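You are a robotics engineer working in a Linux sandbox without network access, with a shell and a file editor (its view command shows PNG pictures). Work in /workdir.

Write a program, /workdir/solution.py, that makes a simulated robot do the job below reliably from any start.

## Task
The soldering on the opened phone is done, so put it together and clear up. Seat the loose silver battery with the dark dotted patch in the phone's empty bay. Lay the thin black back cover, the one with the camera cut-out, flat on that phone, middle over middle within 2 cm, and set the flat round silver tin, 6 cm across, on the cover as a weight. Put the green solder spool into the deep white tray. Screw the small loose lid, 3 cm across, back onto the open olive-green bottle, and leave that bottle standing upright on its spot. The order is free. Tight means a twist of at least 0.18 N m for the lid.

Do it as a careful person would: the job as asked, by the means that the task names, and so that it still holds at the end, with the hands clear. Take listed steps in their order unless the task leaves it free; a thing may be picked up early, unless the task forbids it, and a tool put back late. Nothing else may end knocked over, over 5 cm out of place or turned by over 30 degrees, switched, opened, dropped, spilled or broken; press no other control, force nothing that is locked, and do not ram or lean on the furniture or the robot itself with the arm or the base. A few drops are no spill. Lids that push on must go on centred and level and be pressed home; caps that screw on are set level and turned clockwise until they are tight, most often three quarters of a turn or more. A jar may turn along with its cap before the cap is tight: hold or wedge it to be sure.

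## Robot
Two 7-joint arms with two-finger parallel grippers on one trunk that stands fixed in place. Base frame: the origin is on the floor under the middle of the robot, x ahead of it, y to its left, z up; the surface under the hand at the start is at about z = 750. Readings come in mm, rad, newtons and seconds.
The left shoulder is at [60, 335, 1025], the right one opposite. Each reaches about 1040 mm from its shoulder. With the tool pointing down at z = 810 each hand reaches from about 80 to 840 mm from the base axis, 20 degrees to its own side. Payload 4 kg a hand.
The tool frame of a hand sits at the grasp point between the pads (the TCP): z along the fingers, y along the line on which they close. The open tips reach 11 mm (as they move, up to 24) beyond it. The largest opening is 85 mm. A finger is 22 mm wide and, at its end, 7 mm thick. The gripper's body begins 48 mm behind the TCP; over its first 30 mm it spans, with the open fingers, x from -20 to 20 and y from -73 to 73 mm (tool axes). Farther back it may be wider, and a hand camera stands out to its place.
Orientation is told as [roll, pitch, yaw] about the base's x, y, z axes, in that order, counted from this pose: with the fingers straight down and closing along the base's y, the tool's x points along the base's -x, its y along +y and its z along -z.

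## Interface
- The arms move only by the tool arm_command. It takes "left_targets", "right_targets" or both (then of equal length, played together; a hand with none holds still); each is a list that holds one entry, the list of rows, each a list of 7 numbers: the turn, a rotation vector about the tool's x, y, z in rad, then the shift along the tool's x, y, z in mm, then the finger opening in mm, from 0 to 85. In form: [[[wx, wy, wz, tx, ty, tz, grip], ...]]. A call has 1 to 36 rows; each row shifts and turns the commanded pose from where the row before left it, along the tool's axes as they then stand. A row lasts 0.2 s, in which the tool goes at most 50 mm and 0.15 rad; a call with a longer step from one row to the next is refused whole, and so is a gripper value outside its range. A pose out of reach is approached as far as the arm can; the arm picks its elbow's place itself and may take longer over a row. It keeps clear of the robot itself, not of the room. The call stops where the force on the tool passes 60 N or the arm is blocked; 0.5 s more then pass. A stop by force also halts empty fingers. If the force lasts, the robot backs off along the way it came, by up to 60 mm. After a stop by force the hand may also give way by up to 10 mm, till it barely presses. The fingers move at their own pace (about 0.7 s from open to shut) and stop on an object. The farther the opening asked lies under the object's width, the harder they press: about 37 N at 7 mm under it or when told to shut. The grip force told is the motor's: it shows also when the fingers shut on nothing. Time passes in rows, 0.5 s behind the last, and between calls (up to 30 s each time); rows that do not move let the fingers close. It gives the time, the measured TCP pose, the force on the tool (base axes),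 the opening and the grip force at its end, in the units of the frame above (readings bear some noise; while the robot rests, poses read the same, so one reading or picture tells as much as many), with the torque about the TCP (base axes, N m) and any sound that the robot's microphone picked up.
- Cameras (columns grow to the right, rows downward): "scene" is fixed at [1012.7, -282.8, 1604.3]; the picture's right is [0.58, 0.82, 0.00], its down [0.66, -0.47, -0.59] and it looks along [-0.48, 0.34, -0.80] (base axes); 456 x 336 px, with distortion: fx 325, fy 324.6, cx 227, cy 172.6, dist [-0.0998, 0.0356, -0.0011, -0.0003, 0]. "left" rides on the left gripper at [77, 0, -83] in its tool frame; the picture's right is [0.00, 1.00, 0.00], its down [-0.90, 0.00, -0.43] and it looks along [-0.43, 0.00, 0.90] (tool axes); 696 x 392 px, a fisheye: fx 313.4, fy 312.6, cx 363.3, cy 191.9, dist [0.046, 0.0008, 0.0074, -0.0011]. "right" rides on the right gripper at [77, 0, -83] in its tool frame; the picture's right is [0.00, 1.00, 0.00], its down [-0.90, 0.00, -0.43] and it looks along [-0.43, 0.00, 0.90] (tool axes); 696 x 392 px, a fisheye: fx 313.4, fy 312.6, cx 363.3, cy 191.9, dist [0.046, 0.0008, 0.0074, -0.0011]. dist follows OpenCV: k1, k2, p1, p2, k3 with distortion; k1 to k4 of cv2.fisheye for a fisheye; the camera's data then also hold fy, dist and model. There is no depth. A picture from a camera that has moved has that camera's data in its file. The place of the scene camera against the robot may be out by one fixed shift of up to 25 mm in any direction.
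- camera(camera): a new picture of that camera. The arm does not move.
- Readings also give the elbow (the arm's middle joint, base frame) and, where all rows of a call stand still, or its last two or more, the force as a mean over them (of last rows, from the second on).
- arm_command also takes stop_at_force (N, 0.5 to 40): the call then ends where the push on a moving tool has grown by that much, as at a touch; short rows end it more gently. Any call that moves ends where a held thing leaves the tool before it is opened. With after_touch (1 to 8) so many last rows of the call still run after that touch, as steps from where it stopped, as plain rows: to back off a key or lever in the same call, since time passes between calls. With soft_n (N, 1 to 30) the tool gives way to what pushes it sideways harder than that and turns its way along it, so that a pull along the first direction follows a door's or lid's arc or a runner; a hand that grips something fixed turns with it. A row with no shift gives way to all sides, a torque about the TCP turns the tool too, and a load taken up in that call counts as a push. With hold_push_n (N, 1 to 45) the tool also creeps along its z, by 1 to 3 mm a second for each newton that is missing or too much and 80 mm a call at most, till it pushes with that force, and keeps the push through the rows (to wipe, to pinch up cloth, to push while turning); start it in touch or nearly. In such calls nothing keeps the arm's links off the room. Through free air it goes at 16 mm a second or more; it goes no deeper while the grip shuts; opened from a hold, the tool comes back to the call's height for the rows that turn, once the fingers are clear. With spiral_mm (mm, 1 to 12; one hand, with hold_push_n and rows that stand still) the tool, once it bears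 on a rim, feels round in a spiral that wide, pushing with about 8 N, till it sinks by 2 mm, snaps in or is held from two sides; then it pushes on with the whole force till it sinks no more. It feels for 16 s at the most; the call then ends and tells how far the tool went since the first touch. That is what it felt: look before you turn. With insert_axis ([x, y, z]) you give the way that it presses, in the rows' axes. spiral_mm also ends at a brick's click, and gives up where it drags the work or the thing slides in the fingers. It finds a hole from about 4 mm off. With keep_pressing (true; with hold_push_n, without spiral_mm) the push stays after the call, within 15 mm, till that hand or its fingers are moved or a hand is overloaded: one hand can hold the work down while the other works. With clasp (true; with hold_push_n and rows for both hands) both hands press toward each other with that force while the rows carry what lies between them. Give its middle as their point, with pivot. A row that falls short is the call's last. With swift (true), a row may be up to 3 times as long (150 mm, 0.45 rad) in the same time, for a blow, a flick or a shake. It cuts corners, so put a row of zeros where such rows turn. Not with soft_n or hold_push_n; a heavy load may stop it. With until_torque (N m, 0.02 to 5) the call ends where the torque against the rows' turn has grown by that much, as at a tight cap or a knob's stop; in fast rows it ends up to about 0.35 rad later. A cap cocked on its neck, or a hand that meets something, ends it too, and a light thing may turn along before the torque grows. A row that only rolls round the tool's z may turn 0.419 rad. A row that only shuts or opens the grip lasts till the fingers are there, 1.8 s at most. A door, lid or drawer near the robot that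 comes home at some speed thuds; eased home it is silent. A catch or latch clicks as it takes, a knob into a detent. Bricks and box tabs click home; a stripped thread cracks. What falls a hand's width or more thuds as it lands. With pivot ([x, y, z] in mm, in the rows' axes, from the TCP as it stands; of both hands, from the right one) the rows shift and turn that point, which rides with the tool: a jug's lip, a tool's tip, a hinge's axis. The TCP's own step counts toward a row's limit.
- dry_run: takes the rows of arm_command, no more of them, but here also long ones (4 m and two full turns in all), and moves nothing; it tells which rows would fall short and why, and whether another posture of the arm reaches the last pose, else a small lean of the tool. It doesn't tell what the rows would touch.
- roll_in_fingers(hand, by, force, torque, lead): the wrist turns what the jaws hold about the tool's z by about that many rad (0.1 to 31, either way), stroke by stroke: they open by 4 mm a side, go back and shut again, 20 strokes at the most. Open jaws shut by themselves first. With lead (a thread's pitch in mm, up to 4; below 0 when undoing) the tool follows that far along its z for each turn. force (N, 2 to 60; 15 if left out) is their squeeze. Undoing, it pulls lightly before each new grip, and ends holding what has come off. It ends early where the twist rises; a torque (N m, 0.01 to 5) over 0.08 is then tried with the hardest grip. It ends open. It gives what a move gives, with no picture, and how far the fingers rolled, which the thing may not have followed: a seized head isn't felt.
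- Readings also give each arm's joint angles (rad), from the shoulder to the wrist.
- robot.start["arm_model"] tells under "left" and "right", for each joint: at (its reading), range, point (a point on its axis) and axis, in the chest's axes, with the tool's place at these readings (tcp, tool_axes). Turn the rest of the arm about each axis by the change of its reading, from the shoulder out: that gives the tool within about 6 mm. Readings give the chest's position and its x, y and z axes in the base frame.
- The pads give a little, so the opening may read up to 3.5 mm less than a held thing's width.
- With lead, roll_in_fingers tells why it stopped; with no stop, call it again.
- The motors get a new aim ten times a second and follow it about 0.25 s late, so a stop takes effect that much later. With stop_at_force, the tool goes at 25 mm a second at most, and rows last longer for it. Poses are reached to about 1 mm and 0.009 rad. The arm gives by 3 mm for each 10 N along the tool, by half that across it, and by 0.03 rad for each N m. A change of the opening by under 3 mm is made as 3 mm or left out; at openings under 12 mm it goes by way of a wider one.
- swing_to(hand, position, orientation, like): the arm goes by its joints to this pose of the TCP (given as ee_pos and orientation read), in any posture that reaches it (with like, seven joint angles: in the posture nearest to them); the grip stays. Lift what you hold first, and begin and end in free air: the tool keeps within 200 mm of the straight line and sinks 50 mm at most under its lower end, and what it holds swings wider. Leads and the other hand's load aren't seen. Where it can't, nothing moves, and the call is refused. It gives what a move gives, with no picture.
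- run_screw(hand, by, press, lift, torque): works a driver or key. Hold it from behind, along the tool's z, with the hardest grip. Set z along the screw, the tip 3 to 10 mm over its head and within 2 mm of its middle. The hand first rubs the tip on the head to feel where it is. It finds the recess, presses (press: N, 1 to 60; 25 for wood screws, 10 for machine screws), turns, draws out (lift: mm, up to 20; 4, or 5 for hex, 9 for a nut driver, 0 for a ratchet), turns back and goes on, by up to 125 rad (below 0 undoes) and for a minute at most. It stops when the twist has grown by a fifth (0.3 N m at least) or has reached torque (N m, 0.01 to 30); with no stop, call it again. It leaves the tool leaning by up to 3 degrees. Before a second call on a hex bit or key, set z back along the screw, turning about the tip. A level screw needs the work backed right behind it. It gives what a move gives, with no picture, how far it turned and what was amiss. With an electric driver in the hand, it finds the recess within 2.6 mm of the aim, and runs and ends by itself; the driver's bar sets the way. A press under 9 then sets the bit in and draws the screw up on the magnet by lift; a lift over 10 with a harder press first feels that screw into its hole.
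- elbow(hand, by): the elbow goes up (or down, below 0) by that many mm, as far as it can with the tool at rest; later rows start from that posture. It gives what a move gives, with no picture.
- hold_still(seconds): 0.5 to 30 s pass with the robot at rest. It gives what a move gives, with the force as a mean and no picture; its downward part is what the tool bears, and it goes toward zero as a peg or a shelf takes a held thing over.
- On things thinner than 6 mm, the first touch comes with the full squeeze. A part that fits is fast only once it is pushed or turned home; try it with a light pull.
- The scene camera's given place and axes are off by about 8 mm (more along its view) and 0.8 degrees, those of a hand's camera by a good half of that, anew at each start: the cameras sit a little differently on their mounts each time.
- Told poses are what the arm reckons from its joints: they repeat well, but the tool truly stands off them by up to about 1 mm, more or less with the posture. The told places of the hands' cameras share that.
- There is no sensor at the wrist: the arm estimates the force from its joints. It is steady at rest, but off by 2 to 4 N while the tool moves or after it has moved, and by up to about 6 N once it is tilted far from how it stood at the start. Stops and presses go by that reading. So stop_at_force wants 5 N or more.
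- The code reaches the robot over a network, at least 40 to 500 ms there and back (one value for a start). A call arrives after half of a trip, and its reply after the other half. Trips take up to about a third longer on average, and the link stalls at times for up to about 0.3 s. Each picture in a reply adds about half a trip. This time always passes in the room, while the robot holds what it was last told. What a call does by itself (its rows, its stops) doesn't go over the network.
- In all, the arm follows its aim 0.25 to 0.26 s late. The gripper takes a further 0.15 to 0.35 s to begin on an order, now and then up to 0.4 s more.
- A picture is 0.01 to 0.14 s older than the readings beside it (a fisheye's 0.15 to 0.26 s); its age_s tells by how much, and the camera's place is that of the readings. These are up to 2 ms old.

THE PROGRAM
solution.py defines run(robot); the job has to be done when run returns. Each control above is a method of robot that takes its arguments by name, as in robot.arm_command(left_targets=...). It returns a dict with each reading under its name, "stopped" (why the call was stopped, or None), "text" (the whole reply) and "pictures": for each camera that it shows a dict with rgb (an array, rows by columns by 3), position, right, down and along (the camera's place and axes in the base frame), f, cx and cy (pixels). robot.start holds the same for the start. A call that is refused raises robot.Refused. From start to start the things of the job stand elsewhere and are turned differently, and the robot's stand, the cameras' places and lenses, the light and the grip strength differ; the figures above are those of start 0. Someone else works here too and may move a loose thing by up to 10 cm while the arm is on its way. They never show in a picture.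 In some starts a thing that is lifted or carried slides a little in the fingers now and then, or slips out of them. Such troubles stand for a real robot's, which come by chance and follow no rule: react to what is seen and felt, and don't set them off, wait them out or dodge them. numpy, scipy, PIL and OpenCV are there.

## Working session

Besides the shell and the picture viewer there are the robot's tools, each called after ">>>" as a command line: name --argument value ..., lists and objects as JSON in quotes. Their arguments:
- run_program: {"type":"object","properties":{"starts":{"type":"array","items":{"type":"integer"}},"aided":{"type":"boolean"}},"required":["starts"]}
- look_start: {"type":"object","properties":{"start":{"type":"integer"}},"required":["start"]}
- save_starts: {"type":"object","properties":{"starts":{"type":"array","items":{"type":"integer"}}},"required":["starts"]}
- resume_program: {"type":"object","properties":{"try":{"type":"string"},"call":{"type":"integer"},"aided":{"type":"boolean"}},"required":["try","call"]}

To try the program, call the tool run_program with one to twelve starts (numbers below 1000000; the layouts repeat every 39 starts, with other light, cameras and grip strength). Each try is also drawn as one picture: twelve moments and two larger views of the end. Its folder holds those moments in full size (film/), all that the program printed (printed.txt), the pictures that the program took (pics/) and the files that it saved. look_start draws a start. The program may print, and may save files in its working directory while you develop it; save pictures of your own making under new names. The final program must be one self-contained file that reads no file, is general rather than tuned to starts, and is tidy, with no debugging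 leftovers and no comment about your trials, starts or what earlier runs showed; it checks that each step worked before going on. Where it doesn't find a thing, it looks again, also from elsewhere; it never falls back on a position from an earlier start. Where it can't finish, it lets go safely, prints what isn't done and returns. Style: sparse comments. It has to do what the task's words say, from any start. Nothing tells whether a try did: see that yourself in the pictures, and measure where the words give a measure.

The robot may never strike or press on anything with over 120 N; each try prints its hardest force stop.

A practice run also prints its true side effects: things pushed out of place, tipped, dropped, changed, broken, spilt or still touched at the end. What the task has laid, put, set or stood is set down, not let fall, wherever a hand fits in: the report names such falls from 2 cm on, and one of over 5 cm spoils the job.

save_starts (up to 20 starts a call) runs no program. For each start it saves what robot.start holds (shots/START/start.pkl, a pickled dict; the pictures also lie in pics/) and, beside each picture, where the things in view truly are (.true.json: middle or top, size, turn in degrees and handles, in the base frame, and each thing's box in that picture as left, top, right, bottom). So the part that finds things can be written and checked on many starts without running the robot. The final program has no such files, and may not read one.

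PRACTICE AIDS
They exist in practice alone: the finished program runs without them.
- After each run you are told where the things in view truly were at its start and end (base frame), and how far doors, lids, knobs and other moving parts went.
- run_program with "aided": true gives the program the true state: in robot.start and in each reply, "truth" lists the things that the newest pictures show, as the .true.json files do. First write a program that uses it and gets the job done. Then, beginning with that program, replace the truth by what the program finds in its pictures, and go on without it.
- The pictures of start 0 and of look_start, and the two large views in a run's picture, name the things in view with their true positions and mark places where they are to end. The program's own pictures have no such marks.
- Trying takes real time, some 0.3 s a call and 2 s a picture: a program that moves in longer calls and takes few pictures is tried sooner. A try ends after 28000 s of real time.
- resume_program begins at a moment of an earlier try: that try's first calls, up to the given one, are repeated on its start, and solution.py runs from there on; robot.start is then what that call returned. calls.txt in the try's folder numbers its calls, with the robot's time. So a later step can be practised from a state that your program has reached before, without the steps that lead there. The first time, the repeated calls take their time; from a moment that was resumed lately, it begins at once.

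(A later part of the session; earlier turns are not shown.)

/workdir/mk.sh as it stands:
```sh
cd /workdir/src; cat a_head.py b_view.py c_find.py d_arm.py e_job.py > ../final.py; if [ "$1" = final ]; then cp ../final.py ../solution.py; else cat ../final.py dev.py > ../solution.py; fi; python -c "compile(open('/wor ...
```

>>> run_program --starts '[147,148,149,150,151,152,153,154,155,156]'

```text
start 147: the program ran to its end; ended at 470 s after 247 calls; force stops 0; side effects: none; picture: runs/052_start147/film.png
truly, at the start (base frame, mm): phone battery middle [624.0, 252.0, 754.0], turned 88.0 degrees; phone battery bay top [424.0, -5.0, 755.0], turned -90.0 degrees; back cover middle [550.0, 103.0, 765.0], turned -85.0 degrees; opened phone middle [424.0, 13.0, 756.0], turned -90.0 degrees; alcohol pad tin middle [870.0, 278.0, 757.0], turned -102.0 degrees; solder spool middle [489.0, 289.0, 765.0], turned -120.0 degrees; white tray top [763.0, -54.0, 753.0], turned -86.0 degrees; flux bottle middle [733.0, 266.0, 791.0], turned -58.0 degrees; lamp head middle [471.0, -230.0, 1115.0], turned to -0.0 degrees (shut 0.0, open 50.0); gooseneck lamp middle [511.0, -281.0, 947.0], turned -90.0 degrees; primary mouse button middle [456.0, 393.0, 771.0], turned to -0.0 degrees (shut 0.0, open 2.0); secondary mouse button middle [455.0, 359.0, 771.0], turned to -0.0 degrees (shut 0.0, open 2.0); computer mouse middle [426.0, 376.0, 771.0], turned -91.0 degrees; precision screwdriver middle [459.0, -133.0, 762.0], turned 15.0 degrees; tweezers middle [470.0, -128.0, 755.0], turned -130.0 degrees; tweezers leg middle [478.0, -125.0, 755.0], turned to -0.0 degrees (shut 0.0, open 4.0)
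truly, at the end (base frame, mm): phone battery bay top [424.0, -5.0, 755.0], turned -90.0 degrees; back cover middle [424.0, 13.0, 762.0], turned -90.0 degrees; opened phone middle [424.0, 13.0, 756.0], turned -90.0 degrees; alcohol pad tin middle [422.0, 11.0, 770.0], turned -144.0 degrees; solder spool middle [762.0, -55.0, 767.0], turned 178.0 degrees; white tray top [763.0, -54.0, 753.0], turned -86.0 degrees; flux bottle middle [734.0, 265.0, 791.0], turned -63.0 degrees; lid middle [734.0, 265.0, 831.0], turned -162.0 degrees; toothbrush middle [805.0, 390.0, 758.0], turned -86.0 degrees; job sheet middle [514.0, 390.0, 752.0], its own corners [[455.0, 455.0, 750.0], [435.0, 352.0, 752.0], [572.0, 324.0, 752.0], [593.0, 427.0, 752.0]], 100% lying open; cleaning sponge middle [800.0, 250.0, 761.0]; heating plate switch middle [645.0, 520.0, 773.0], slid to -0.0 (shut 0.0, open 8.0); mouse pad middle [506.0, 315.0, 751.0], turned -90.0 degrees; secondary mouse button middle [455.0, 359.0, 771.0], turned to -0.0 degrees (shut 0.0, open 2.0); primary mouse button middle [456.0, 393.0, 771.0], turned to -0.0 degrees (shut 0.0, open 2.0); heat dial middle [638.0, 570.0, 777.0], turned to 0.0 degrees (shut 0.0, open 180.0)
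truly, parts that move: lamp head turns from 0 (shut) to 50 (open) degrees: -0 at the start, -0 to -0 on the way, -0 at the end; primary mouse button turns from 0 (shut) to 2 (open) degrees: -0 at the start, -0 to -0 on the way, -0 at the end; secondary mouse button turns from 0 (shut) to 2 (open) degrees: -0 at the start, -0 to -0 on the way, -0 at the end; tweezers leg turns from 0 (shut) to 4 (open) degrees: -0 at the start, -0 to -0 on the way, -0 at the end; focus knob turns from -150 (shut) to 150 (open) degrees: -0.7 at the start, -0.7 to -0.7 on the way, -0.7 at the end; mouse wheel turns from 0 (shut) to 360 (open) degrees: -0 at the start, -0 to -0 on the way, -0 at the end; holder jaw slides from 0 (shut) to 35 (open) mm: -0 at the start, -0 to -0 on the way, -0 at the end; heating plate switch slides from 0 (shut) to 8 (open) mm: -0 at the start, -0 to -0 on the way, -0 at the end
seat_battery: the left arm did not get there (stopped in row 5 (left hand): the held thing left the tool; the commanded pose is now the measured one)
weigh_cover: the left arm did not get there (stopped in row 4 (left hand): the held thing left the tool; the commanded pose is now the measured one)
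weigh_cover: the left arm did not get there (stopped in row 4 (left hand): the held thing left the tool; the commanded pose is now the measured one)
All done.
t 470.2

start 148: the program ran to its end; ended at 431 s after 185 calls; force stops 0; side effects: none; picture: runs/052_start148/film.png
truly, at the start (base frame, mm): phone battery middle [572.0, 162.0, 754.0], turned 99.0 degrees; phone battery bay top [374.0, -105.0, 755.0], turned -90.0 degrees; back cover middle [500.0, 3.0, 765.0], turned -85.0 degrees; opened phone middle [374.0, -87.0, 756.0], turned -90.0 degrees; alcohol pad tin middle [824.0, 31.0, 757.0], turned 138.0 degrees; solder spool middle [435.0, 179.0, 765.0], turned 146.0 degrees; white tray top [738.0, -219.0, 753.0], turned -98.0 degrees; flux bottle middle [688.0, 178.0, 791.0], turned -121.0 degrees; lamp head middle [421.0, -330.0, 1115.0], turned to -0.0 degrees (shut 0.0, open 50.0); secondary mouse button middle [405.0, 259.0, 771.0], turned to -0.0 degrees (shut 0.0, open 2.0); primary mouse button middle [406.0, 293.0, 771.0], turned to -0.0 degrees (shut 0.0, open 2.0); job sheet middle [464.0, 290.0, 752.0], its own corners [[405.0, 355.0, 750.0], [385.0, 252.0, 752.0], [522.0, 224.0, 752.0], [543.0, 327.0, 752.0]], 100% lying open; computer mouse middle [376.0, 276.0, 771.0], turned -91.0 degrees; mouse pad middle [456.0, 215.0, 751.0], turned -90.0 degrees; gooseneck lamp middle [461.0, -381.0, 947.0], turned -90.0 degrees; crumpled tissue middle [504.0, -172.0, 763.0]
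truly, at the end (base frame, mm): phone battery bay top [374.0, -106.0, 755.0], turned -90.0 degrees; back cover middle [371.0, -87.0, 762.0], turned -90.0 degrees; opened phone middle [374.0, -87.0, 756.0], turned -90.0 degrees; alcohol pad tin middle [371.0, -87.0, 770.0], turned 106.0 degrees; solder spool middle [737.0, -219.0, 767.0], turned -171.0 degrees; white tray top [738.0, -219.0, 753.0], turned -98.0 degrees; flux bottle middle [688.0, 179.0, 791.0], turned -126.0 degrees; lid middle [688.0, 179.0, 831.0], turned 126.0 degrees; toothbrush middle [755.0, 290.0, 758.0], turned -86.0 degrees; heating plate switch middle [595.0, 420.0, 773.0], slid to -0.0 (shut 0.0, open 8.0); job sheet middle [464.0, 290.0, 752.0], its own corners [[405.0, 355.0, 750.0], [385.0, 252.0, 752.0], [522.0, 224.0, 752.0], [543.0, 327.0, 752.0]], 100% lying open; cleaning sponge middle [750.0, 150.0, 761.0]; mouse pad middle [456.0, 215.0, 751.0], turned -90.0 degrees; heat dial middle [588.0, 470.0, 777.0], turned to 0.0 degrees (shut 0.0, open 180.0); secondary mouse button middle [405.0, 259.0, 771.0], turned to -0.0 degrees (shut 0.0, open 2.0); primary mouse button middle [406.0, 293.0, 771.0], turned to -0.0 degrees (shut 0.0, open 2.0)
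truly, parts that move: lamp head turns from 0 (shut) to 50 (open) degrees: -0 at the start, -0 to -0 on the way, -0 at the end; secondary mouse button turns from 0 (shut) to 2 (open) degrees: -0 at the start, -0 to -0 on the way, -0 at the end; primary mouse button turns from 0 (shut) to 2 (open) degrees: -0 at the start, -0 to -0 on the way, -0 at the end; heating plate switch slides from 0 (shut) to 8 (open) mm: -0 at the start, -0 to -0 on the way, -0 at the end; heat dial turns from 0 (shut) to 180 (open) degrees: 0 at the start, 0 to 0 on the way, 0 at the end; mouse wheel turns from 0 (shut) to 360 (open) degrees: -0 at the start, -0 to -0 on the way, -0 at the end; holder jaw slides from 0 (shut) to 35 (open) mm: -0 at the start, -0 to -0 on the way, -0 at the end; tweezers leg turns from 0 (shut) to 4 (open) degrees: -0 at the start, -0 to -0 on the way, -0 at the end
weigh_cover: the left arm did not get there (stopped in row 1 (left hand): the held thing left the tool; the commanded pose is now the measured one)
All done.
t 430.5

start 149: the program ran to its end; ended at 414 s after 217 calls; force stops 0; side effects: none; picture: runs/052_start149/film.png
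truly, at the start (base frame, mm): phone battery middle [600.0, 230.0, 754.0], turned -90.0 degrees; phone battery bay top [424.0, -55.0, 755.0], turned -90.0 degrees; back cover middle [550.0, 53.0, 765.0], turned -85.0 degrees; opened phone middle [424.0, -37.0, 756.0], turned -90.0 degrees; alcohol pad tin middle [892.0, 199.0, 757.0], turned -66.0 degrees; solder spool middle [526.0, 205.0, 765.0], turned -89.0 degrees; white tray top [729.0, -183.0, 753.0], turned -90.0 degrees; flux bottle middle [776.0, 27.0, 791.0], turned 30.0 degrees; lamp head middle [471.0, -280.0, 1115.0], turned to -0.0 degrees (shut 0.0, open 50.0); gooseneck lamp middle [511.0, -331.0, 947.0], turned -90.0 degrees; fan rotor middle [543.0, -258.0, 782.0], turned to 0.0 degrees (shut 0.0, open 360.0); lamp switch middle [534.0, -331.0, 800.0], slid to -0.0 (shut 0.0, open 6.0); secondary mouse button middle [455.0, 309.0, 771.0], turned to -0.0 degrees (shut 0.0, open 2.0); small cooling fan middle [551.0, -257.0, 770.0], turned -91.0 degrees; mouse wheel middle [454.0, 326.0, 777.0], turned to -0.0 degrees (shut 0.0, open 360.0); mouse pad middle [506.0, 265.0, 751.0], turned -90.0 degrees
truly, at the end (base frame, mm): phone battery bay top [422.0, -55.0, 755.0], turned -89.0 degrees; back cover middle [422.0, -37.0, 762.0], turned -90.0 degrees; opened phone middle [422.0, -37.0, 756.0], turned -89.0 degrees; alcohol pad tin middle [424.0, -39.0, 770.0], turned -103.0 degrees; solder spool middle [724.0, -182.0, 767.0], turned -71.0 degrees; white tray top [729.0, -183.0, 753.0], turned -90.0 degrees; flux bottle middle [777.0, 26.0, 791.0], turned 30.0 degrees; lid middle [777.0, 26.0, 831.0], turned 108.0 degrees; desolder wick reel middle [643.0, 50.0, 766.0], turned -80.0 degrees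; board holder middle [615.0, 74.0, 764.0], turned -90.0 degrees; rosin pot middle [629.0, -32.0, 758.0], turned -90.0 degrees; sim card middle [618.0, -4.0, 753.0], turned -98.0 degrees; cleaning sponge middle [800.0, 200.0, 761.0]; cap of the black glue tube middle [636.0, -109.0, 770.0], turned 26.0 degrees; phone case middle [512.0, 56.0, 758.0], turned -85.0 degrees; sim card holder middle [498.0, 65.0, 755.0], turned -85.0 degrees
truly, parts that move: lamp head turns from 0 (shut) to 50 (open) degrees: -0 at the start, -0 to -0 on the way, -0 at the end; fan rotor turns from 0 (shut) to 360 (open) degrees: 0 at the start, 0 to 0 on the way, 0 at the end; lamp switch slides from 0 (shut) to 6 (open) mm: -0 at the start, -0 to -0 on the way, -0 at the end; secondary mouse button turns from 0 (shut) to 2 (open) degrees: -0 at the start, -0 to -0 on the way, -0 at the end; mouse wheel turns from 0 (shut) to 360 (open) degrees: -0 at the start, -0 to -0 on the way, -0 at the end; primary mouse button turns from 0 (shut) to 2 (open) degrees: -0 at the start, -0 to -0 on the way, -0 at the end; holder jaw slides from 0 (shut) to 35 (open) mm: -0 at the start, -0 to -0 on the way, -0 at the end; heating plate switch slides from 0 (shut) to 8 (open) mm: -0 at the start, -0 to -0 on the way, -0 at the end
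All done.
t 413.5

start 150: the program ran to its end; ended at 478 s after 247 calls; force stops 0; side effects: none; picture: runs/052_start150/film.png
truly, at the start (base frame, mm): phone battery middle [600.0, 180.0, 754.0], turned -90.0 degrees; phone battery bay top [424.0, -105.0, 755.0], turned -90.0 degrees; back cover middle [550.0, 4.0, 765.0], turned -85.0 degrees; opened phone middle [424.0, -86.0, 756.0], turned -90.0 degrees; alcohol pad tin middle [732.0, 127.0, 757.0], turned 10.0 degrees; solder spool middle [482.0, 151.0, 765.0], turned -23.0 degrees; white tray top [745.0, -193.0, 753.0], turned -92.0 degrees; flux bottle middle [716.0, 44.0, 791.0], turned 4.0 degrees; lamp head middle [471.0, -330.0, 1115.0], turned to -0.0 degrees (shut 0.0, open 50.0); secondary mouse button middle [455.0, 259.0, 771.0], turned to -0.0 degrees (shut 0.0, open 2.0); gooseneck lamp middle [511.0, -380.0, 947.0], turned -90.0 degrees; computer mouse middle [425.0, 277.0, 771.0], turned -91.0 degrees; lid middle [410.0, 50.0, 758.0], turned -90.0 degrees; primary mouse button middle [456.0, 293.0, 771.0], turned to -0.0 degrees (shut 0.0, open 2.0); mouse pad middle [505.0, 215.0, 751.0], turned -90.0 degrees; precision screwdriver middle [459.0, -233.0, 762.0], turned 15.0 degrees
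truly, at the end (base frame, mm): phone battery bay top [423.0, -106.0, 755.0], turned -89.0 degrees; back cover middle [423.0, -88.0, 762.0], turned -89.0 degrees; opened phone middle [423.0, -88.0, 756.0], turned -89.0 degrees; alcohol pad tin middle [423.0, -87.0, 770.0], turned 7.0 degrees; solder spool middle [747.0, -191.0, 767.0], turned 2.0 degrees; white tray top [745.0, -193.0, 753.0], turned -92.0 degrees; flux bottle middle [717.0, 44.0, 791.0], turned 10.0 degrees; lid middle [717.0, 44.0, 831.0], turned 142.0 degrees; desolder wick reel middle [642.0, 0.0, 766.0], turned -80.0 degrees; board holder middle [615.0, 24.0, 764.0], turned -90.0 degrees; holder jaw middle [615.0, -17.0, 767.0], slid to -0.0 (shut 0.0, open 35.0); sim card middle [619.0, -54.0, 753.0], turned -98.0 degrees; rosin pot middle [629.0, -82.0, 758.0], turned -90.0 degrees; cleaning sponge middle [800.0, 150.0, 761.0]; phone case middle [511.0, 6.0, 758.0], turned -84.0 degrees; sim card holder middle [498.0, 15.0, 755.0], turned -84.0 degrees
truly, parts that move: lamp head turns from 0 (shut) to 50 (open) degrees: -0 at the start, -0 to -0 on the way, -0 at the end; secondary mouse button turns from 0 (shut) to 2 (open) degrees: -0 at the start, -0 to -0 on the way, -0 at the end; primary mouse button turns from 0 (shut) to 2 (open) degrees: -0 at the start, -0 to -0 on the way, -0 at the end; heating plate switch slides from 0 (shut) to 8 (open) mm: -0 at the start, -0 to -0 on the way, -0 at the end; mouse wheel turns from 0 (shut) to 360 (open) degrees: -0 at the start, -0 to -0 on the way, -0 at the end; holder jaw slides from 0 (shut) to 35 (open) mm: -0 at the start, -0 to -0 on the way, -0 at the end; heat dial turns from 0 (shut) to 180 (open) degrees: 0 at the start, 0 to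 0 on the way, 0 at the end; tweezers leg turns from 0 (shut) to 4 (open) degrees: -0 at the start, -0 to -0 on the way, -0 at the end
seat_battery: the left arm did not get there (stopped in row 7 (left hand): the held thing left the tool; the commanded pose is now the measured one)
All done.
t 478.2

start 151: the program ran to its end; ended at 579 s after 317 calls; force stops 0; side effects: none; picture: runs/052_start151/film.png
truly, at the start (base frame, mm): phone battery middle [545.0, 208.0, 754.0], turned 106.0 degrees; phone battery bay top [424.0, -55.0, 755.0], turned -90.0 degrees; back cover middle [550.0, 53.0, 765.0], turned -85.0 degrees; opened phone middle [424.0, -37.0, 756.0], turned -90.0 degrees; alcohol pad tin middle [838.0, 85.0, 757.0], turned 60.0 degrees; solder spool middle [391.0, 218.0, 765.0], turned -156.0 degrees; white tray top [791.0, -126.0, 753.0], turned 67.0 degrees; flux bottle middle [709.0, 116.0, 791.0], turned -99.0 degrees; lamp head middle [471.0, -280.0, 1115.0], turned to -0.0 degrees (shut 0.0, open 50.0); gooseneck lamp middle [511.0, -331.0, 947.0], turned -90.0 degrees; secondary mouse button middle [455.0, 309.0, 771.0], turned to -0.0 degrees (shut 0.0, open 2.0); computer mouse middle [426.0, 326.0, 771.0], turned -91.0 degrees; precision screwdriver middle [459.0, -183.0, 762.0], turned 15.0 degrees; primary mouse button middle [456.0, 343.0, 771.0], turned to -0.0 degrees (shut 0.0, open 2.0); tweezers middle [470.0, -178.0, 755.0], turned -130.0 degrees; tweezers leg middle [478.0, -175.0, 755.0], turned to -0.0 degrees (shut 0.0, open 4.0)
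truly, at the end (base frame, mm): phone battery bay top [425.0, -54.0, 755.0], turned -90.0 degrees; back cover middle [425.0, -36.0, 762.0], turned -90.0 degrees; opened phone middle [425.0, -36.0, 756.0], turned -90.0 degrees; alcohol pad tin middle [425.0, -38.0, 770.0], turned 34.0 degrees; solder spool middle [793.0, -127.0, 767.0], turned -43.0 degrees; white tray top [791.0, -126.0, 753.0], turned 67.0 degrees; flux bottle middle [711.0, 116.0, 791.0], turned -143.0 degrees; lid middle [711.0, 116.0, 831.0], turned 71.0 degrees; desolder wick reel middle [643.0, 50.0, 766.0], turned -79.0 degrees; board holder middle [616.0, 73.0, 764.0], turned -89.0 degrees; sim card middle [618.0, -4.0, 753.0], turned -98.0 degrees; cleaning sponge middle [800.0, 200.0, 761.0]; rosin pot middle [629.0, -32.0, 758.0], turned -90.0 degrees; phone case middle [512.0, 56.0, 758.0], turned -85.0 degrees; sim card holder middle [498.0, 65.0, 755.0], turned -85.0 degrees; mouse pad middle [506.0, 265.0, 751.0], turned -90.0 degrees
truly, parts that move: lamp head turns from 0 (shut) to 50 (open) degrees: -0 at the start, -0 to -0 on the way, -0 at the end; secondary mouse button turns from 0 (shut) to 2 (open) degrees: -0 at the start, -0 to -0 on the way, -0 at the end; primary mouse button turns from 0 (shut) to 2 (open) degrees: -0 at the start, -0 to -0 on the way, -0 at the end; tweezers leg turns from 0 (shut) to 4 (open) degrees: -0 at the start, -0 to -0 on the way, -0 at the end; mouse wheel turns from 0 (shut) to 360 (open) degrees: -0 at the start, -0 to -0 on the way, -0 at the end; holder jaw slides from 0 (shut) to 35 (open) mm: -0 at the start, -0 to -0 on the way, -0 at the end; heating plate switch slides from 0 (shut) to 8 (open) mm: -0 at the start, -0 to -0 on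 the way, -0 at the end; heat dial turns from 0 (shut) to 180 (open) degrees: 0 at the start, 0 to 0 on the way, 0 at the end
seat_battery: the left arm did not get there (stopped in row 7 (left hand): the held thing left the tool; the commanded pose is now the measured one)
weigh_cover: the left arm did not get there (stopped in row 4 (left hand): the held thing left the tool; the commanded pose is now the measured one)
weigh_cover: the left arm did not get there (stopped in row 4 (left hand): the held thing left the tool; the commanded pose is now the measured one)
weigh_cover: the left arm did not get there (stopped in row 1 (left hand): the held thing left the tool; the commanded pose is now the measured one)
All done.
t 579.0

start 152: the program ran to its end; ended at 371 s after 179 calls; force stops 0; side effects: none; picture: runs/052_start152/film.png
truly, at the start (base frame, mm): phone battery middle [600.0, 280.0, 754.0], turned -90.0 degrees; phone battery bay top [424.0, -5.0, 755.0], turned -90.0 degrees; back cover middle [550.0, 103.0, 765.0], turned -85.0 degrees; opened phone middle [424.0, 13.0, 756.0], turned -90.0 degrees; alcohol pad tin middle [865.0, 346.0, 757.0], turned -95.0 degrees; solder spool middle [521.0, 237.0, 765.0], turned -97.0 degrees; white tray top [788.0, -65.0, 753.0], turned 70.0 degrees; flux bottle middle [712.0, 191.0, 791.0], turned -104.0 degrees; lamp head middle [471.0, -230.0, 1115.0], turned to -0.0 degrees (shut 0.0, open 50.0); secondary mouse button middle [455.0, 359.0, 771.0], turned to -0.0 degrees (shut 0.0, open 2.0); primary mouse button middle [456.0, 393.0, 771.0], turned to -0.0 degrees (shut 0.0, open 2.0); gooseneck lamp middle [511.0, -281.0, 947.0], turned -90.0 degrees; computer mouse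 middle [426.0, 376.0, 771.0], turned -91.0 degrees; mouse pad middle [506.0, 315.0, 751.0], turned -90.0 degrees; job sheet middle [514.0, 390.0, 752.0], its own corners [[455.0, 455.0, 750.0], [435.0, 352.0, 752.0], [572.0, 324.0, 752.0], [593.0, 427.0, 752.0]], 100% lying open; precision screwdriver middle [459.0, -133.0, 762.0], turned 15.0 degrees
truly, at the end (base frame, mm): phone battery bay top [422.0, -4.0, 755.0], turned -90.0 degrees; back cover middle [422.0, 14.0, 762.0], turned -90.0 degrees; opened phone middle [422.0, 14.0, 756.0], turned -90.0 degrees; alcohol pad tin middle [423.0, 11.0, 770.0], turned -137.0 degrees; solder spool middle [787.0, -65.0, 767.0], turned -44.0 degrees; white tray top [788.0, -65.0, 753.0], turned 70.0 degrees; flux bottle middle [711.0, 193.0, 791.0], turned -98.0 degrees; lid middle [711.0, 193.0, 831.0], turned -173.0 degrees; mouse pad middle [506.0, 315.0, 751.0], turned -90.0 degrees; board holder middle [615.0, 124.0, 764.0], turned -90.0 degrees; cleaning sponge middle [800.0, 250.0, 761.0]; desolder wick reel middle [643.0, 100.0, 766.0], turned -80.0 degrees; job sheet middle [514.0, 390.0, 752.0], its own corners [[455.0, 455.0, 750.0], [435.0, 352.0, 752.0], [572.0, 325.0, 752.0], [593.0, 428.0, 752.0]], 100% lying open; secondary mouse button middle [455.0, 359.0, 771.0], turned to -0.0 degrees (shut 0.0, open 2.0); mouse wheel middle [454.0, 376.0, 777.0], turned to -0.0 degrees (shut 0.0, open 360.0); toothbrush middle [805.0, 390.0, 758.0], turned -86.0 degrees
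truly, parts that move: lamp head turns from 0 (shut) to 50 (open) degrees: -0 at the start, -0 to -0 on the way, -0 at the end; secondary mouse button turns from 0 (shut) to 2 (open) degrees: -0 at the start, -0 to -0 on the way, -0 at the end; primary mouse button turns from 0 (shut) to 2 (open) degrees: -0 at the start, -0 to -0 on the way, -0 at the end; mouse wheel turns from 0 (shut) to 360 (open) degrees: -0 at the start, -0 to -0 on the way, -0 at the end; tweezers leg turns from 0 (shut) to 4 (open) degrees: -0 at the start, -0 to -0 on the way, -0 at the end; holder jaw slides from 0 (shut) to 35 (open) mm: -0 at the start, -0 to -0 on the way, -0 at the end; heating plate switch slides from 0 (shut) to 8 (open) mm: -0 at the start, -0 to -0 on the way, -0 at the end; heat dial turns from 0 (shut) to 180 (open) degrees: 0 at the start, 0 to 0 on the way, 0 at the end
All done.
t 371.4

start 153: the program ran to its end; ended at 457 s after 216 calls; force stops 0; side effects: none; picture: runs/052_start153/film.png
truly, at the start (base frame, mm): phone battery middle [616.0, 221.0, 754.0], turned -71.0 degrees; phone battery bay top [424.0, -55.0, 755.0], turned -90.0 degrees; back cover middle [550.0, 54.0, 765.0], turned -85.0 degrees; opened phone middle [424.0, -36.0, 756.0], turned -90.0 degrees; alcohol pad tin middle [747.0, 10.0, 757.0], turned -118.0 degrees; solder spool middle [493.0, 230.0, 765.0], turned -110.0 degrees; white tray top [729.0, -183.0, 753.0], turned -90.0 degrees; flux bottle middle [932.0, 42.0, 791.0], turned 3.0 degrees; lamp head middle [471.0, -280.0, 1115.0], turned to -0.0 degrees (shut 0.0, open 50.0); mouse wheel middle [453.0, 326.0, 777.0], turned to -0.0 degrees (shut 0.0, open 360.0); secondary mouse button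 middle [455.0, 309.0, 771.0], turned to -0.0 degrees (shut 0.0, open 2.0); primary mouse button middle [456.0, 343.0, 771.0], turned to -0.0 degrees (shut 0.0, open 2.0); job sheet middle [514.0, 340.0, 752.0], its own corners [[455.0, 405.0, 750.0], [434.0, 303.0, 752.0], [572.0, 275.0, 752.0], [593.0, 377.0, 752.0]], 100% lying open; mouse pad middle [505.0, 265.0, 751.0], turned -90.0 degrees; computer mouse middle [425.0, 327.0, 771.0], turned -91.0 degrees; gooseneck lamp middle [511.0, -330.0, 947.0], turned -90.0 degrees
truly, at the end (base frame, mm): phone battery bay top [424.0, -55.0, 755.0], turned -90.0 degrees; back cover middle [424.0, -37.0, 762.0], turned -90.0 degrees; opened phone middle [424.0, -37.0, 756.0], turned -90.0 degrees; alcohol pad tin middle [425.0, -35.0, 770.0], turned -139.0 degrees; solder spool middle [726.0, -182.0, 767.0], turned -105.0 degrees; white tray top [729.0, -183.0, 753.0], turned -90.0 degrees; flux bottle middle [932.0, 44.0, 791.0], turned -12.0 degrees; lid middle [932.0, 44.0, 831.0], turned 110.0 degrees; lid middle [1000.0, 100.0, 860.0], turned -90.0 degrees; alcohol bottle middle [1000.0, 100.0, 806.0], turned -90.0 degrees; small plastic cup middle [1000.0, 0.0, 770.0], turned -90.0 degrees; cleaning sponge middle [800.0, 200.0, 761.0]; needle cap middle [1011.0, 247.0, 798.0], turned -90.0 degrees; big plastic cup middle [1000.0, -100.0, 785.0], turned -90.0 degrees; needle bottle middle [1000.0, 230.0, 774.0], turned -90.0 degrees; eject pin middle [900.0, -181.0, 753.0], turned -90.0 degrees
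truly, parts that move: lamp head turns from 0 (shut) to 50 (open) degrees: -0 at the start, -0 to -0 on the way, -0 at the end; mouse wheel turns from 0 (shut) to 360 (open) degrees: -0 at the start, -0 to -0 on the way, -0 at the end; secondary mouse button turns from 0 (shut) to 2 (open) degrees: -0 at the start, -0 to -0 on the way, -0 at the end; primary mouse button turns from 0 (shut) to 2 (open) degrees: -0 at the start, -0 to -0 on the way, -0 at the end; holder jaw slides from 0 (shut) to 35 (open) mm: -0 at the start, -0 to -0 on the way, -0 at the end; heating plate switch slides from 0 (shut) to 8 (open) mm: -0 at the start, -0 to -0 on the way, -0 at the end; heat dial turns from 0 (shut) to 180 (open) degrees: 0 at the start, 0 to 0 on the way, 0 at the end; fan rotor turns from 0 (shut) to 360 (open) degrees: 0 at the start, 0 to 0 on the way, 0 at the end
All done.
t 457.0

start 154: the program ran to its end; ended at 561 s after 274 calls; force stops 0; side effects: none; picture: runs/052_start154/film.png
truly, at the start (base frame, mm): phone battery middle [571.0, 260.0, 754.0], turned 16.0 degrees; phone battery bay top [424.0, -5.0, 755.0], turned -90.0 degrees; back cover middle [550.0, 103.0, 765.0], turned -85.0 degrees; opened phone middle [424.0, 13.0, 756.0], turned -90.0 degrees; alcohol pad tin middle [782.0, 40.0, 757.0], turned 87.0 degrees; solder spool middle [475.0, 239.0, 765.0], turned 74.0 degrees; white tray top [729.0, -133.0, 753.0], turned -90.0 degrees; flux bottle middle [913.0, 22.0, 791.0], turned -127.0 degrees; lamp head middle [471.0, -230.0, 1115.0], turned to -0.0 degrees (shut 0.0, open 50.0); gooseneck lamp middle [511.0, -281.0, 947.0], turned -90.0 degrees; fan rotor middle [543.0, -208.0, 782.0], turned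 to 0.0 degrees (shut 0.0, open 360.0); small cooling fan middle [551.0, -207.0, 770.0], turned -91.0 degrees; lamp switch middle [534.0, -281.0, 800.0], slid to -0.0 (shut 0.0, open 6.0); precision screwdriver middle [459.0, -133.0, 762.0], turned 15.0 degrees; crumpled tissue middle [554.0, -72.0, 763.0]; cap of the white glue tube middle [602.0, -178.0, 767.0], turned -150.0 degrees
truly, at the end (base frame, mm): phone battery bay top [423.0, -6.0, 755.0], turned -89.0 degrees; back cover middle [422.0, 13.0, 762.0], turned -90.0 degrees; opened phone middle [422.0, 13.0, 756.0], turned -89.0 degrees; alcohol pad tin middle [423.0, 14.0, 770.0], turned 76.0 degrees; solder spool middle [722.0, -135.0, 767.0], turned 121.0 degrees; white tray top [729.0, -133.0, 753.0], turned -90.0 degrees; flux bottle middle [914.0, 21.0, 791.0], turned -130.0 degrees; lid middle [914.0, 21.0, 831.0], turned 173.0 degrees; lid middle [1000.0, 150.0, 860.0], turned -90.0 degrees; small plastic cup middle [1000.0, 50.0, 770.0], turned -90.0 degrees; alcohol bottle middle [1000.0, 150.0, 806.0], turned -90.0 degrees; big plastic cup middle [1000.0, -50.0, 785.0], turned -90.0 degrees; eject pin middle [900.0, -131.0, 753.0], turned -90.0 degrees; cleaning sponge middle [800.0, 250.0, 761.0]; white tray middle [729.0, -133.0, 766.0], turned -90.0 degrees; desolder wick reel middle [642.0, 100.0, 766.0], turned -80.0 degrees
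truly, parts that move: lamp head turns from 0 (shut) to 50 (open) degrees: -0 at the start, -0 to -0 on the way, -0 at the end; fan rotor turns from 0 (shut) to 360 (open) degrees: 0 at the start, 0 to 0 on the way, 0 at the end; lamp switch slides from 0 (shut) to 6 (open) mm: -0 at the start, -0 to -0 on the way, -0 at the end; tweezers leg turns from 0 (shut) to 4 (open) degrees: -0 at the start, -0 to -0 on the way, -0 at the end; secondary mouse button turns from 0 (shut) to 2 (open) degrees: -0 at the start, -0 to -0 on the way, -0 at the end; mouse wheel turns from 0 (shut) to 360 (open) degrees: -0 at the start, -0 to -0 on the way, -0 at the end; primary mouse button turns from 0 (shut) to 2 (open) degrees: -0 at the start, -0 to -0 on the way, -0 at the end; holder jaw slides from 0 (shut) to 35 (open) mm: -0 at the start, -0 to -0 on the way, -0 at the end
lay_cover: the left arm did not get there (stopped in row 4 (left hand): the held thing left the tool; the commanded pose is now the measured one)
weigh_cover: the left arm did not get there (stopped in row 7 (left hand): the held thing left the tool; the commanded pose is now the measured one)
weigh_cover: the left arm did not get there (stopped in row 4 (left hand): the held thing left the tool; the commanded pose is now the measured one)
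All done.
t 560.9

start 155: the program ran to its end; ended at 633 s after 321 calls; force stops 0; side effects: none; picture: runs/052_start155/film.png
truly, at the start (base frame, mm): phone battery middle [549.0, 214.0, 754.0], turned 109.0 degrees; phone battery bay top [424.0, -55.0, 755.0], turned -90.0 degrees; back cover middle [550.0, 53.0, 765.0], turned -85.0 degrees; opened phone middle [424.0, -37.0, 756.0], turned -90.0 degrees; alcohol pad tin middle [737.0, 338.0, 757.0], turned 95.0 degrees; solder spool middle [419.0, 236.0, 765.0], turned -2.0 degrees; white tray top [789.0, -58.0, 753.0], turned -176.0 degrees; flux bottle middle [729.0, 163.0, 791.0], turned -85.0 degrees; lamp head middle [471.0, -280.0, 1115.0], turned to -0.0 degrees (shut 0.0, open 50.0); mouse wheel middle [454.0, 326.0, 777.0], turned to -0.0 degrees (shut 0.0, open 360.0); secondary mouse button middle [455.0, 309.0, 771.0], turned to -0.0 degrees (shut 0.0, open 2.0); primary mouse button middle [456.0, 343.0, 771.0], turned to -0.0 degrees (shut 0.0, open 2.0); computer mouse middle [426.0, 326.0, 771.0], turned -91.0 degrees; gooseneck lamp middle [511.0, -331.0, 947.0], turned -90.0 degrees; job sheet middle [514.0, 340.0, 752.0], its own corners [[455.0, 405.0, 750.0], [435.0, 302.0, 752.0], [572.0, 274.0, 752.0], [593.0, 377.0, 752.0]], 100% lying open; mouse pad middle [506.0, 265.0, 751.0], turned -90.0 degrees
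truly, at the end (base frame, mm): phone battery bay top [425.0, -54.0, 755.0], turned -89.0 degrees; back cover middle [425.0, -35.0, 762.0], turned -90.0 degrees; opened phone middle [425.0, -35.0, 756.0], turned -89.0 degrees; alcohol pad tin middle [423.0, -35.0, 770.0], turned 54.0 degrees; solder spool middle [786.0, -57.0, 767.0], turned -114.0 degrees; white tray top [789.0, -58.0, 753.0], turned -176.0 degrees; flux bottle middle [730.0, 163.0, 791.0], turned -93.0 degrees; lid middle [730.0, 163.0, 831.0], turned 109.0 degrees; board holder middle [615.0, 74.0, 764.0], turned -90.0 degrees; desolder wick reel middle [643.0, 50.0, 766.0], turned -80.0 degrees; cleaning sponge middle [800.0, 200.0, 761.0]; holder jaw middle [615.0, 33.0, 767.0], slid to -0.0 (shut 0.0, open 35.0); sim card middle [618.0, -4.0, 753.0], turned -98.0 degrees; mouse pad middle [506.0, 265.0, 751.0], turned -90.0 degrees; phone case middle [512.0, 56.0, 758.0], turned -84.0 degrees; rosin pot middle [629.0, -32.0, 758.0], turned -90.0 degrees
truly, parts that move: lamp head turns from 0 (shut) to 50 (open) degrees: -0 at the start, -0 to -0 on the way, -0 at the end; mouse wheel turns from 0 (shut) to 360 (open) degrees: -0 at the start, -0 to -0 on the way, -0 at the end; secondary mouse button turns from 0 (shut) to 2 (open) degrees: -0 at the start, -0 to -0 on the way, -0 at the end; primary mouse button turns from 0 (shut) to 2 (open) degrees: -0 at the start, -0 to -0 on the way, -0 at the end; holder jaw slides from 0 (shut) to 35 (open) mm: -0 at the start, -0 to -0 on the way, -0 at the end; heating plate switch slides from 0 (shut) to 8 (open) mm: -0 at the start, -0 to -0 on the way, -0 at the end; heat dial turns from 0 (shut) to 180 (open) degrees: 0 at the start, 0 to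 0 on the way, 0 at the end; tweezers leg turns from 0 (shut) to 4 (open) degrees: -0 at the start, -0 to -0 on the way, -0 at the end
seat_battery: the left arm did not get there (stopped in row 4 (left hand): the held thing left the tool; the commanded pose is now the measured one)
lay_cover: the left arm did not get there (stopped in row 6 (left hand): the held thing left the tool; the commanded pose is now the measured one)
lay_cover: the fingers did not get round the cover
lay_cover: the fingers did not get round the cover
All done.
t 632.6

start 156: the program ran to its end; ended at 489 s after 235 calls; force stops 0; side effects: none; picture: runs/052_start156/film.png
truly, at the start (base frame, mm): phone battery middle [564.0, 221.0, 754.0], turned -90.0 degrees; phone battery bay top [374.0, -55.0, 755.0], turned -90.0 degrees; back cover middle [500.0, 53.0, 765.0], turned -85.0 degrees; opened phone middle [374.0, -37.0, 756.0], turned -90.0 degrees; alcohol pad tin middle [870.0, 209.0, 757.0], turned -20.0 degrees; solder spool middle [480.0, 192.0, 765.0], turned -114.0 degrees; white tray top [679.0, -183.0, 753.0], turned -90.0 degrees; flux bottle middle [701.0, -1.0, 791.0], turned -90.0 degrees; lamp head middle [421.0, -280.0, 1115.0], turned to -0.0 degrees (shut 0.0, open 50.0); mouse wheel middle [404.0, 326.0, 777.0], turned to -0.0 degrees (shut 0.0, open 360.0); secondary mouse button middle [405.0, 309.0, 771.0], turned to -0.0 degrees (shut 0.0, open 2.0); primary mouse button middle [406.0, 343.0, 771.0], turned to -0.0 degrees (shut 0.0, open 2.0); mouse pad middle [456.0, 265.0, 751.0], turned -90.0 degrees; crumpled tissue middle [504.0, -122.0, 763.0]; cap of the black glue tube middle [586.0, -109.0, 770.0], turned 26.0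 degrees; white glue tube middle [553.0, -168.0, 763.0], turned -150.0 degrees
truly, at the end (base frame, mm): phone battery bay top [374.0, -55.0, 755.0], turned -90.0 degrees; back cover middle [374.0, -37.0, 762.0], turned -90.0 degrees; opened phone middle [374.0, -37.0, 756.0], turned -90.0 degrees; alcohol pad tin middle [375.0, -37.0, 770.0], turned -60.0 degrees; solder spool middle [680.0, -183.0, 767.0], turned -65.0 degrees; white tray top [679.0, -183.0, 753.0], turned -90.0 degrees; flux bottle middle [702.0, -1.0, 791.0], turned -108.0 degrees; lid middle [702.0, -1.0, 831.0], turned 115.0 degrees; desolder wick reel middle [593.0, 50.0, 766.0], turned -80.0 degrees; rosin pot middle [579.0, -32.0, 758.0], turned -90.0 degrees; board holder middle [565.0, 74.0, 764.0], turned -90.0 degrees; sim card middle [568.0, -4.0, 753.0], turned -98.0 degrees; cap of the black glue tube middle [586.0, -109.0, 770.0], turned 26.0 degrees; phone case middle [462.0, 56.0, 758.0], turned -85.0 degrees; cleaning sponge middle [750.0, 200.0, 761.0]; black glue tube middle [587.0, -169.0, 765.0], turned 26.0 degrees
truly, parts that move: lamp head turns from 0 (shut) to 50 (open) degrees: -0 at the start, -0 to -0 on the way, -0 at the end; mouse wheel turns from 0 (shut) to 360 (open) degrees: -0 at the start, -0 to -0 on the way, -0 at the end; secondary mouse button turns from 0 (shut) to 2 (open) degrees: -0 at the start, -0 to -0 on the way, -0 at the end; primary mouse button turns from 0 (shut) to 2 (open) degrees: -0 at the start, -0 to -0 on the way, -0 at the end; holder jaw slides from 0 (shut) to 35 (open) mm: -0 at the start, -0 to -0 on the way, -0 at the end; heating plate switch slides from 0 (shut) to 8 (open) mm: -0 at the start, -0 to -0 on the way,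 -0 at the end; heat dial turns from 0 (shut) to 180 (open) degrees: 0 at the start, 0 to 0 on the way, 0 at the end; fan switch slides from 0 (shut) to 6 (open) mm: -0 at the start, -0 to -0 on the way, -0 at the end
close_bottle: the left arm did not get there (stopped in row 18 (left hand): the held thing left the tool; the commanded pose is now the measured one)
All done.
t 488.3
```

```bash
cd /workdir && sh mk.sh final && wc -l solution.py && diff solution.py final.py && python -m pyflakes solution.py; grep -n "#" solution.py | head -80
```

```text
1395 ../final.py
1395 solution.py
588:# Finger openings; the tips' best and greatest height over the ground; least tilt; the load's lift and step a row.
595:# The point looked at, heading, tilt and distance.
600:# Half the turn of a stroke on the lid; within it the left hand stays clear of the right one's camera.
651:    # Looking
768:    # Choosing poses and ways
859:    # Moving
934:            # The second grip goes lower, so that a finger slides off any rim that it rests on.
1052:    # The steps
1303:        # A lid that has slipped may lie aslant: lay it on level ground first.
python3.13: No module named pyflakes
```

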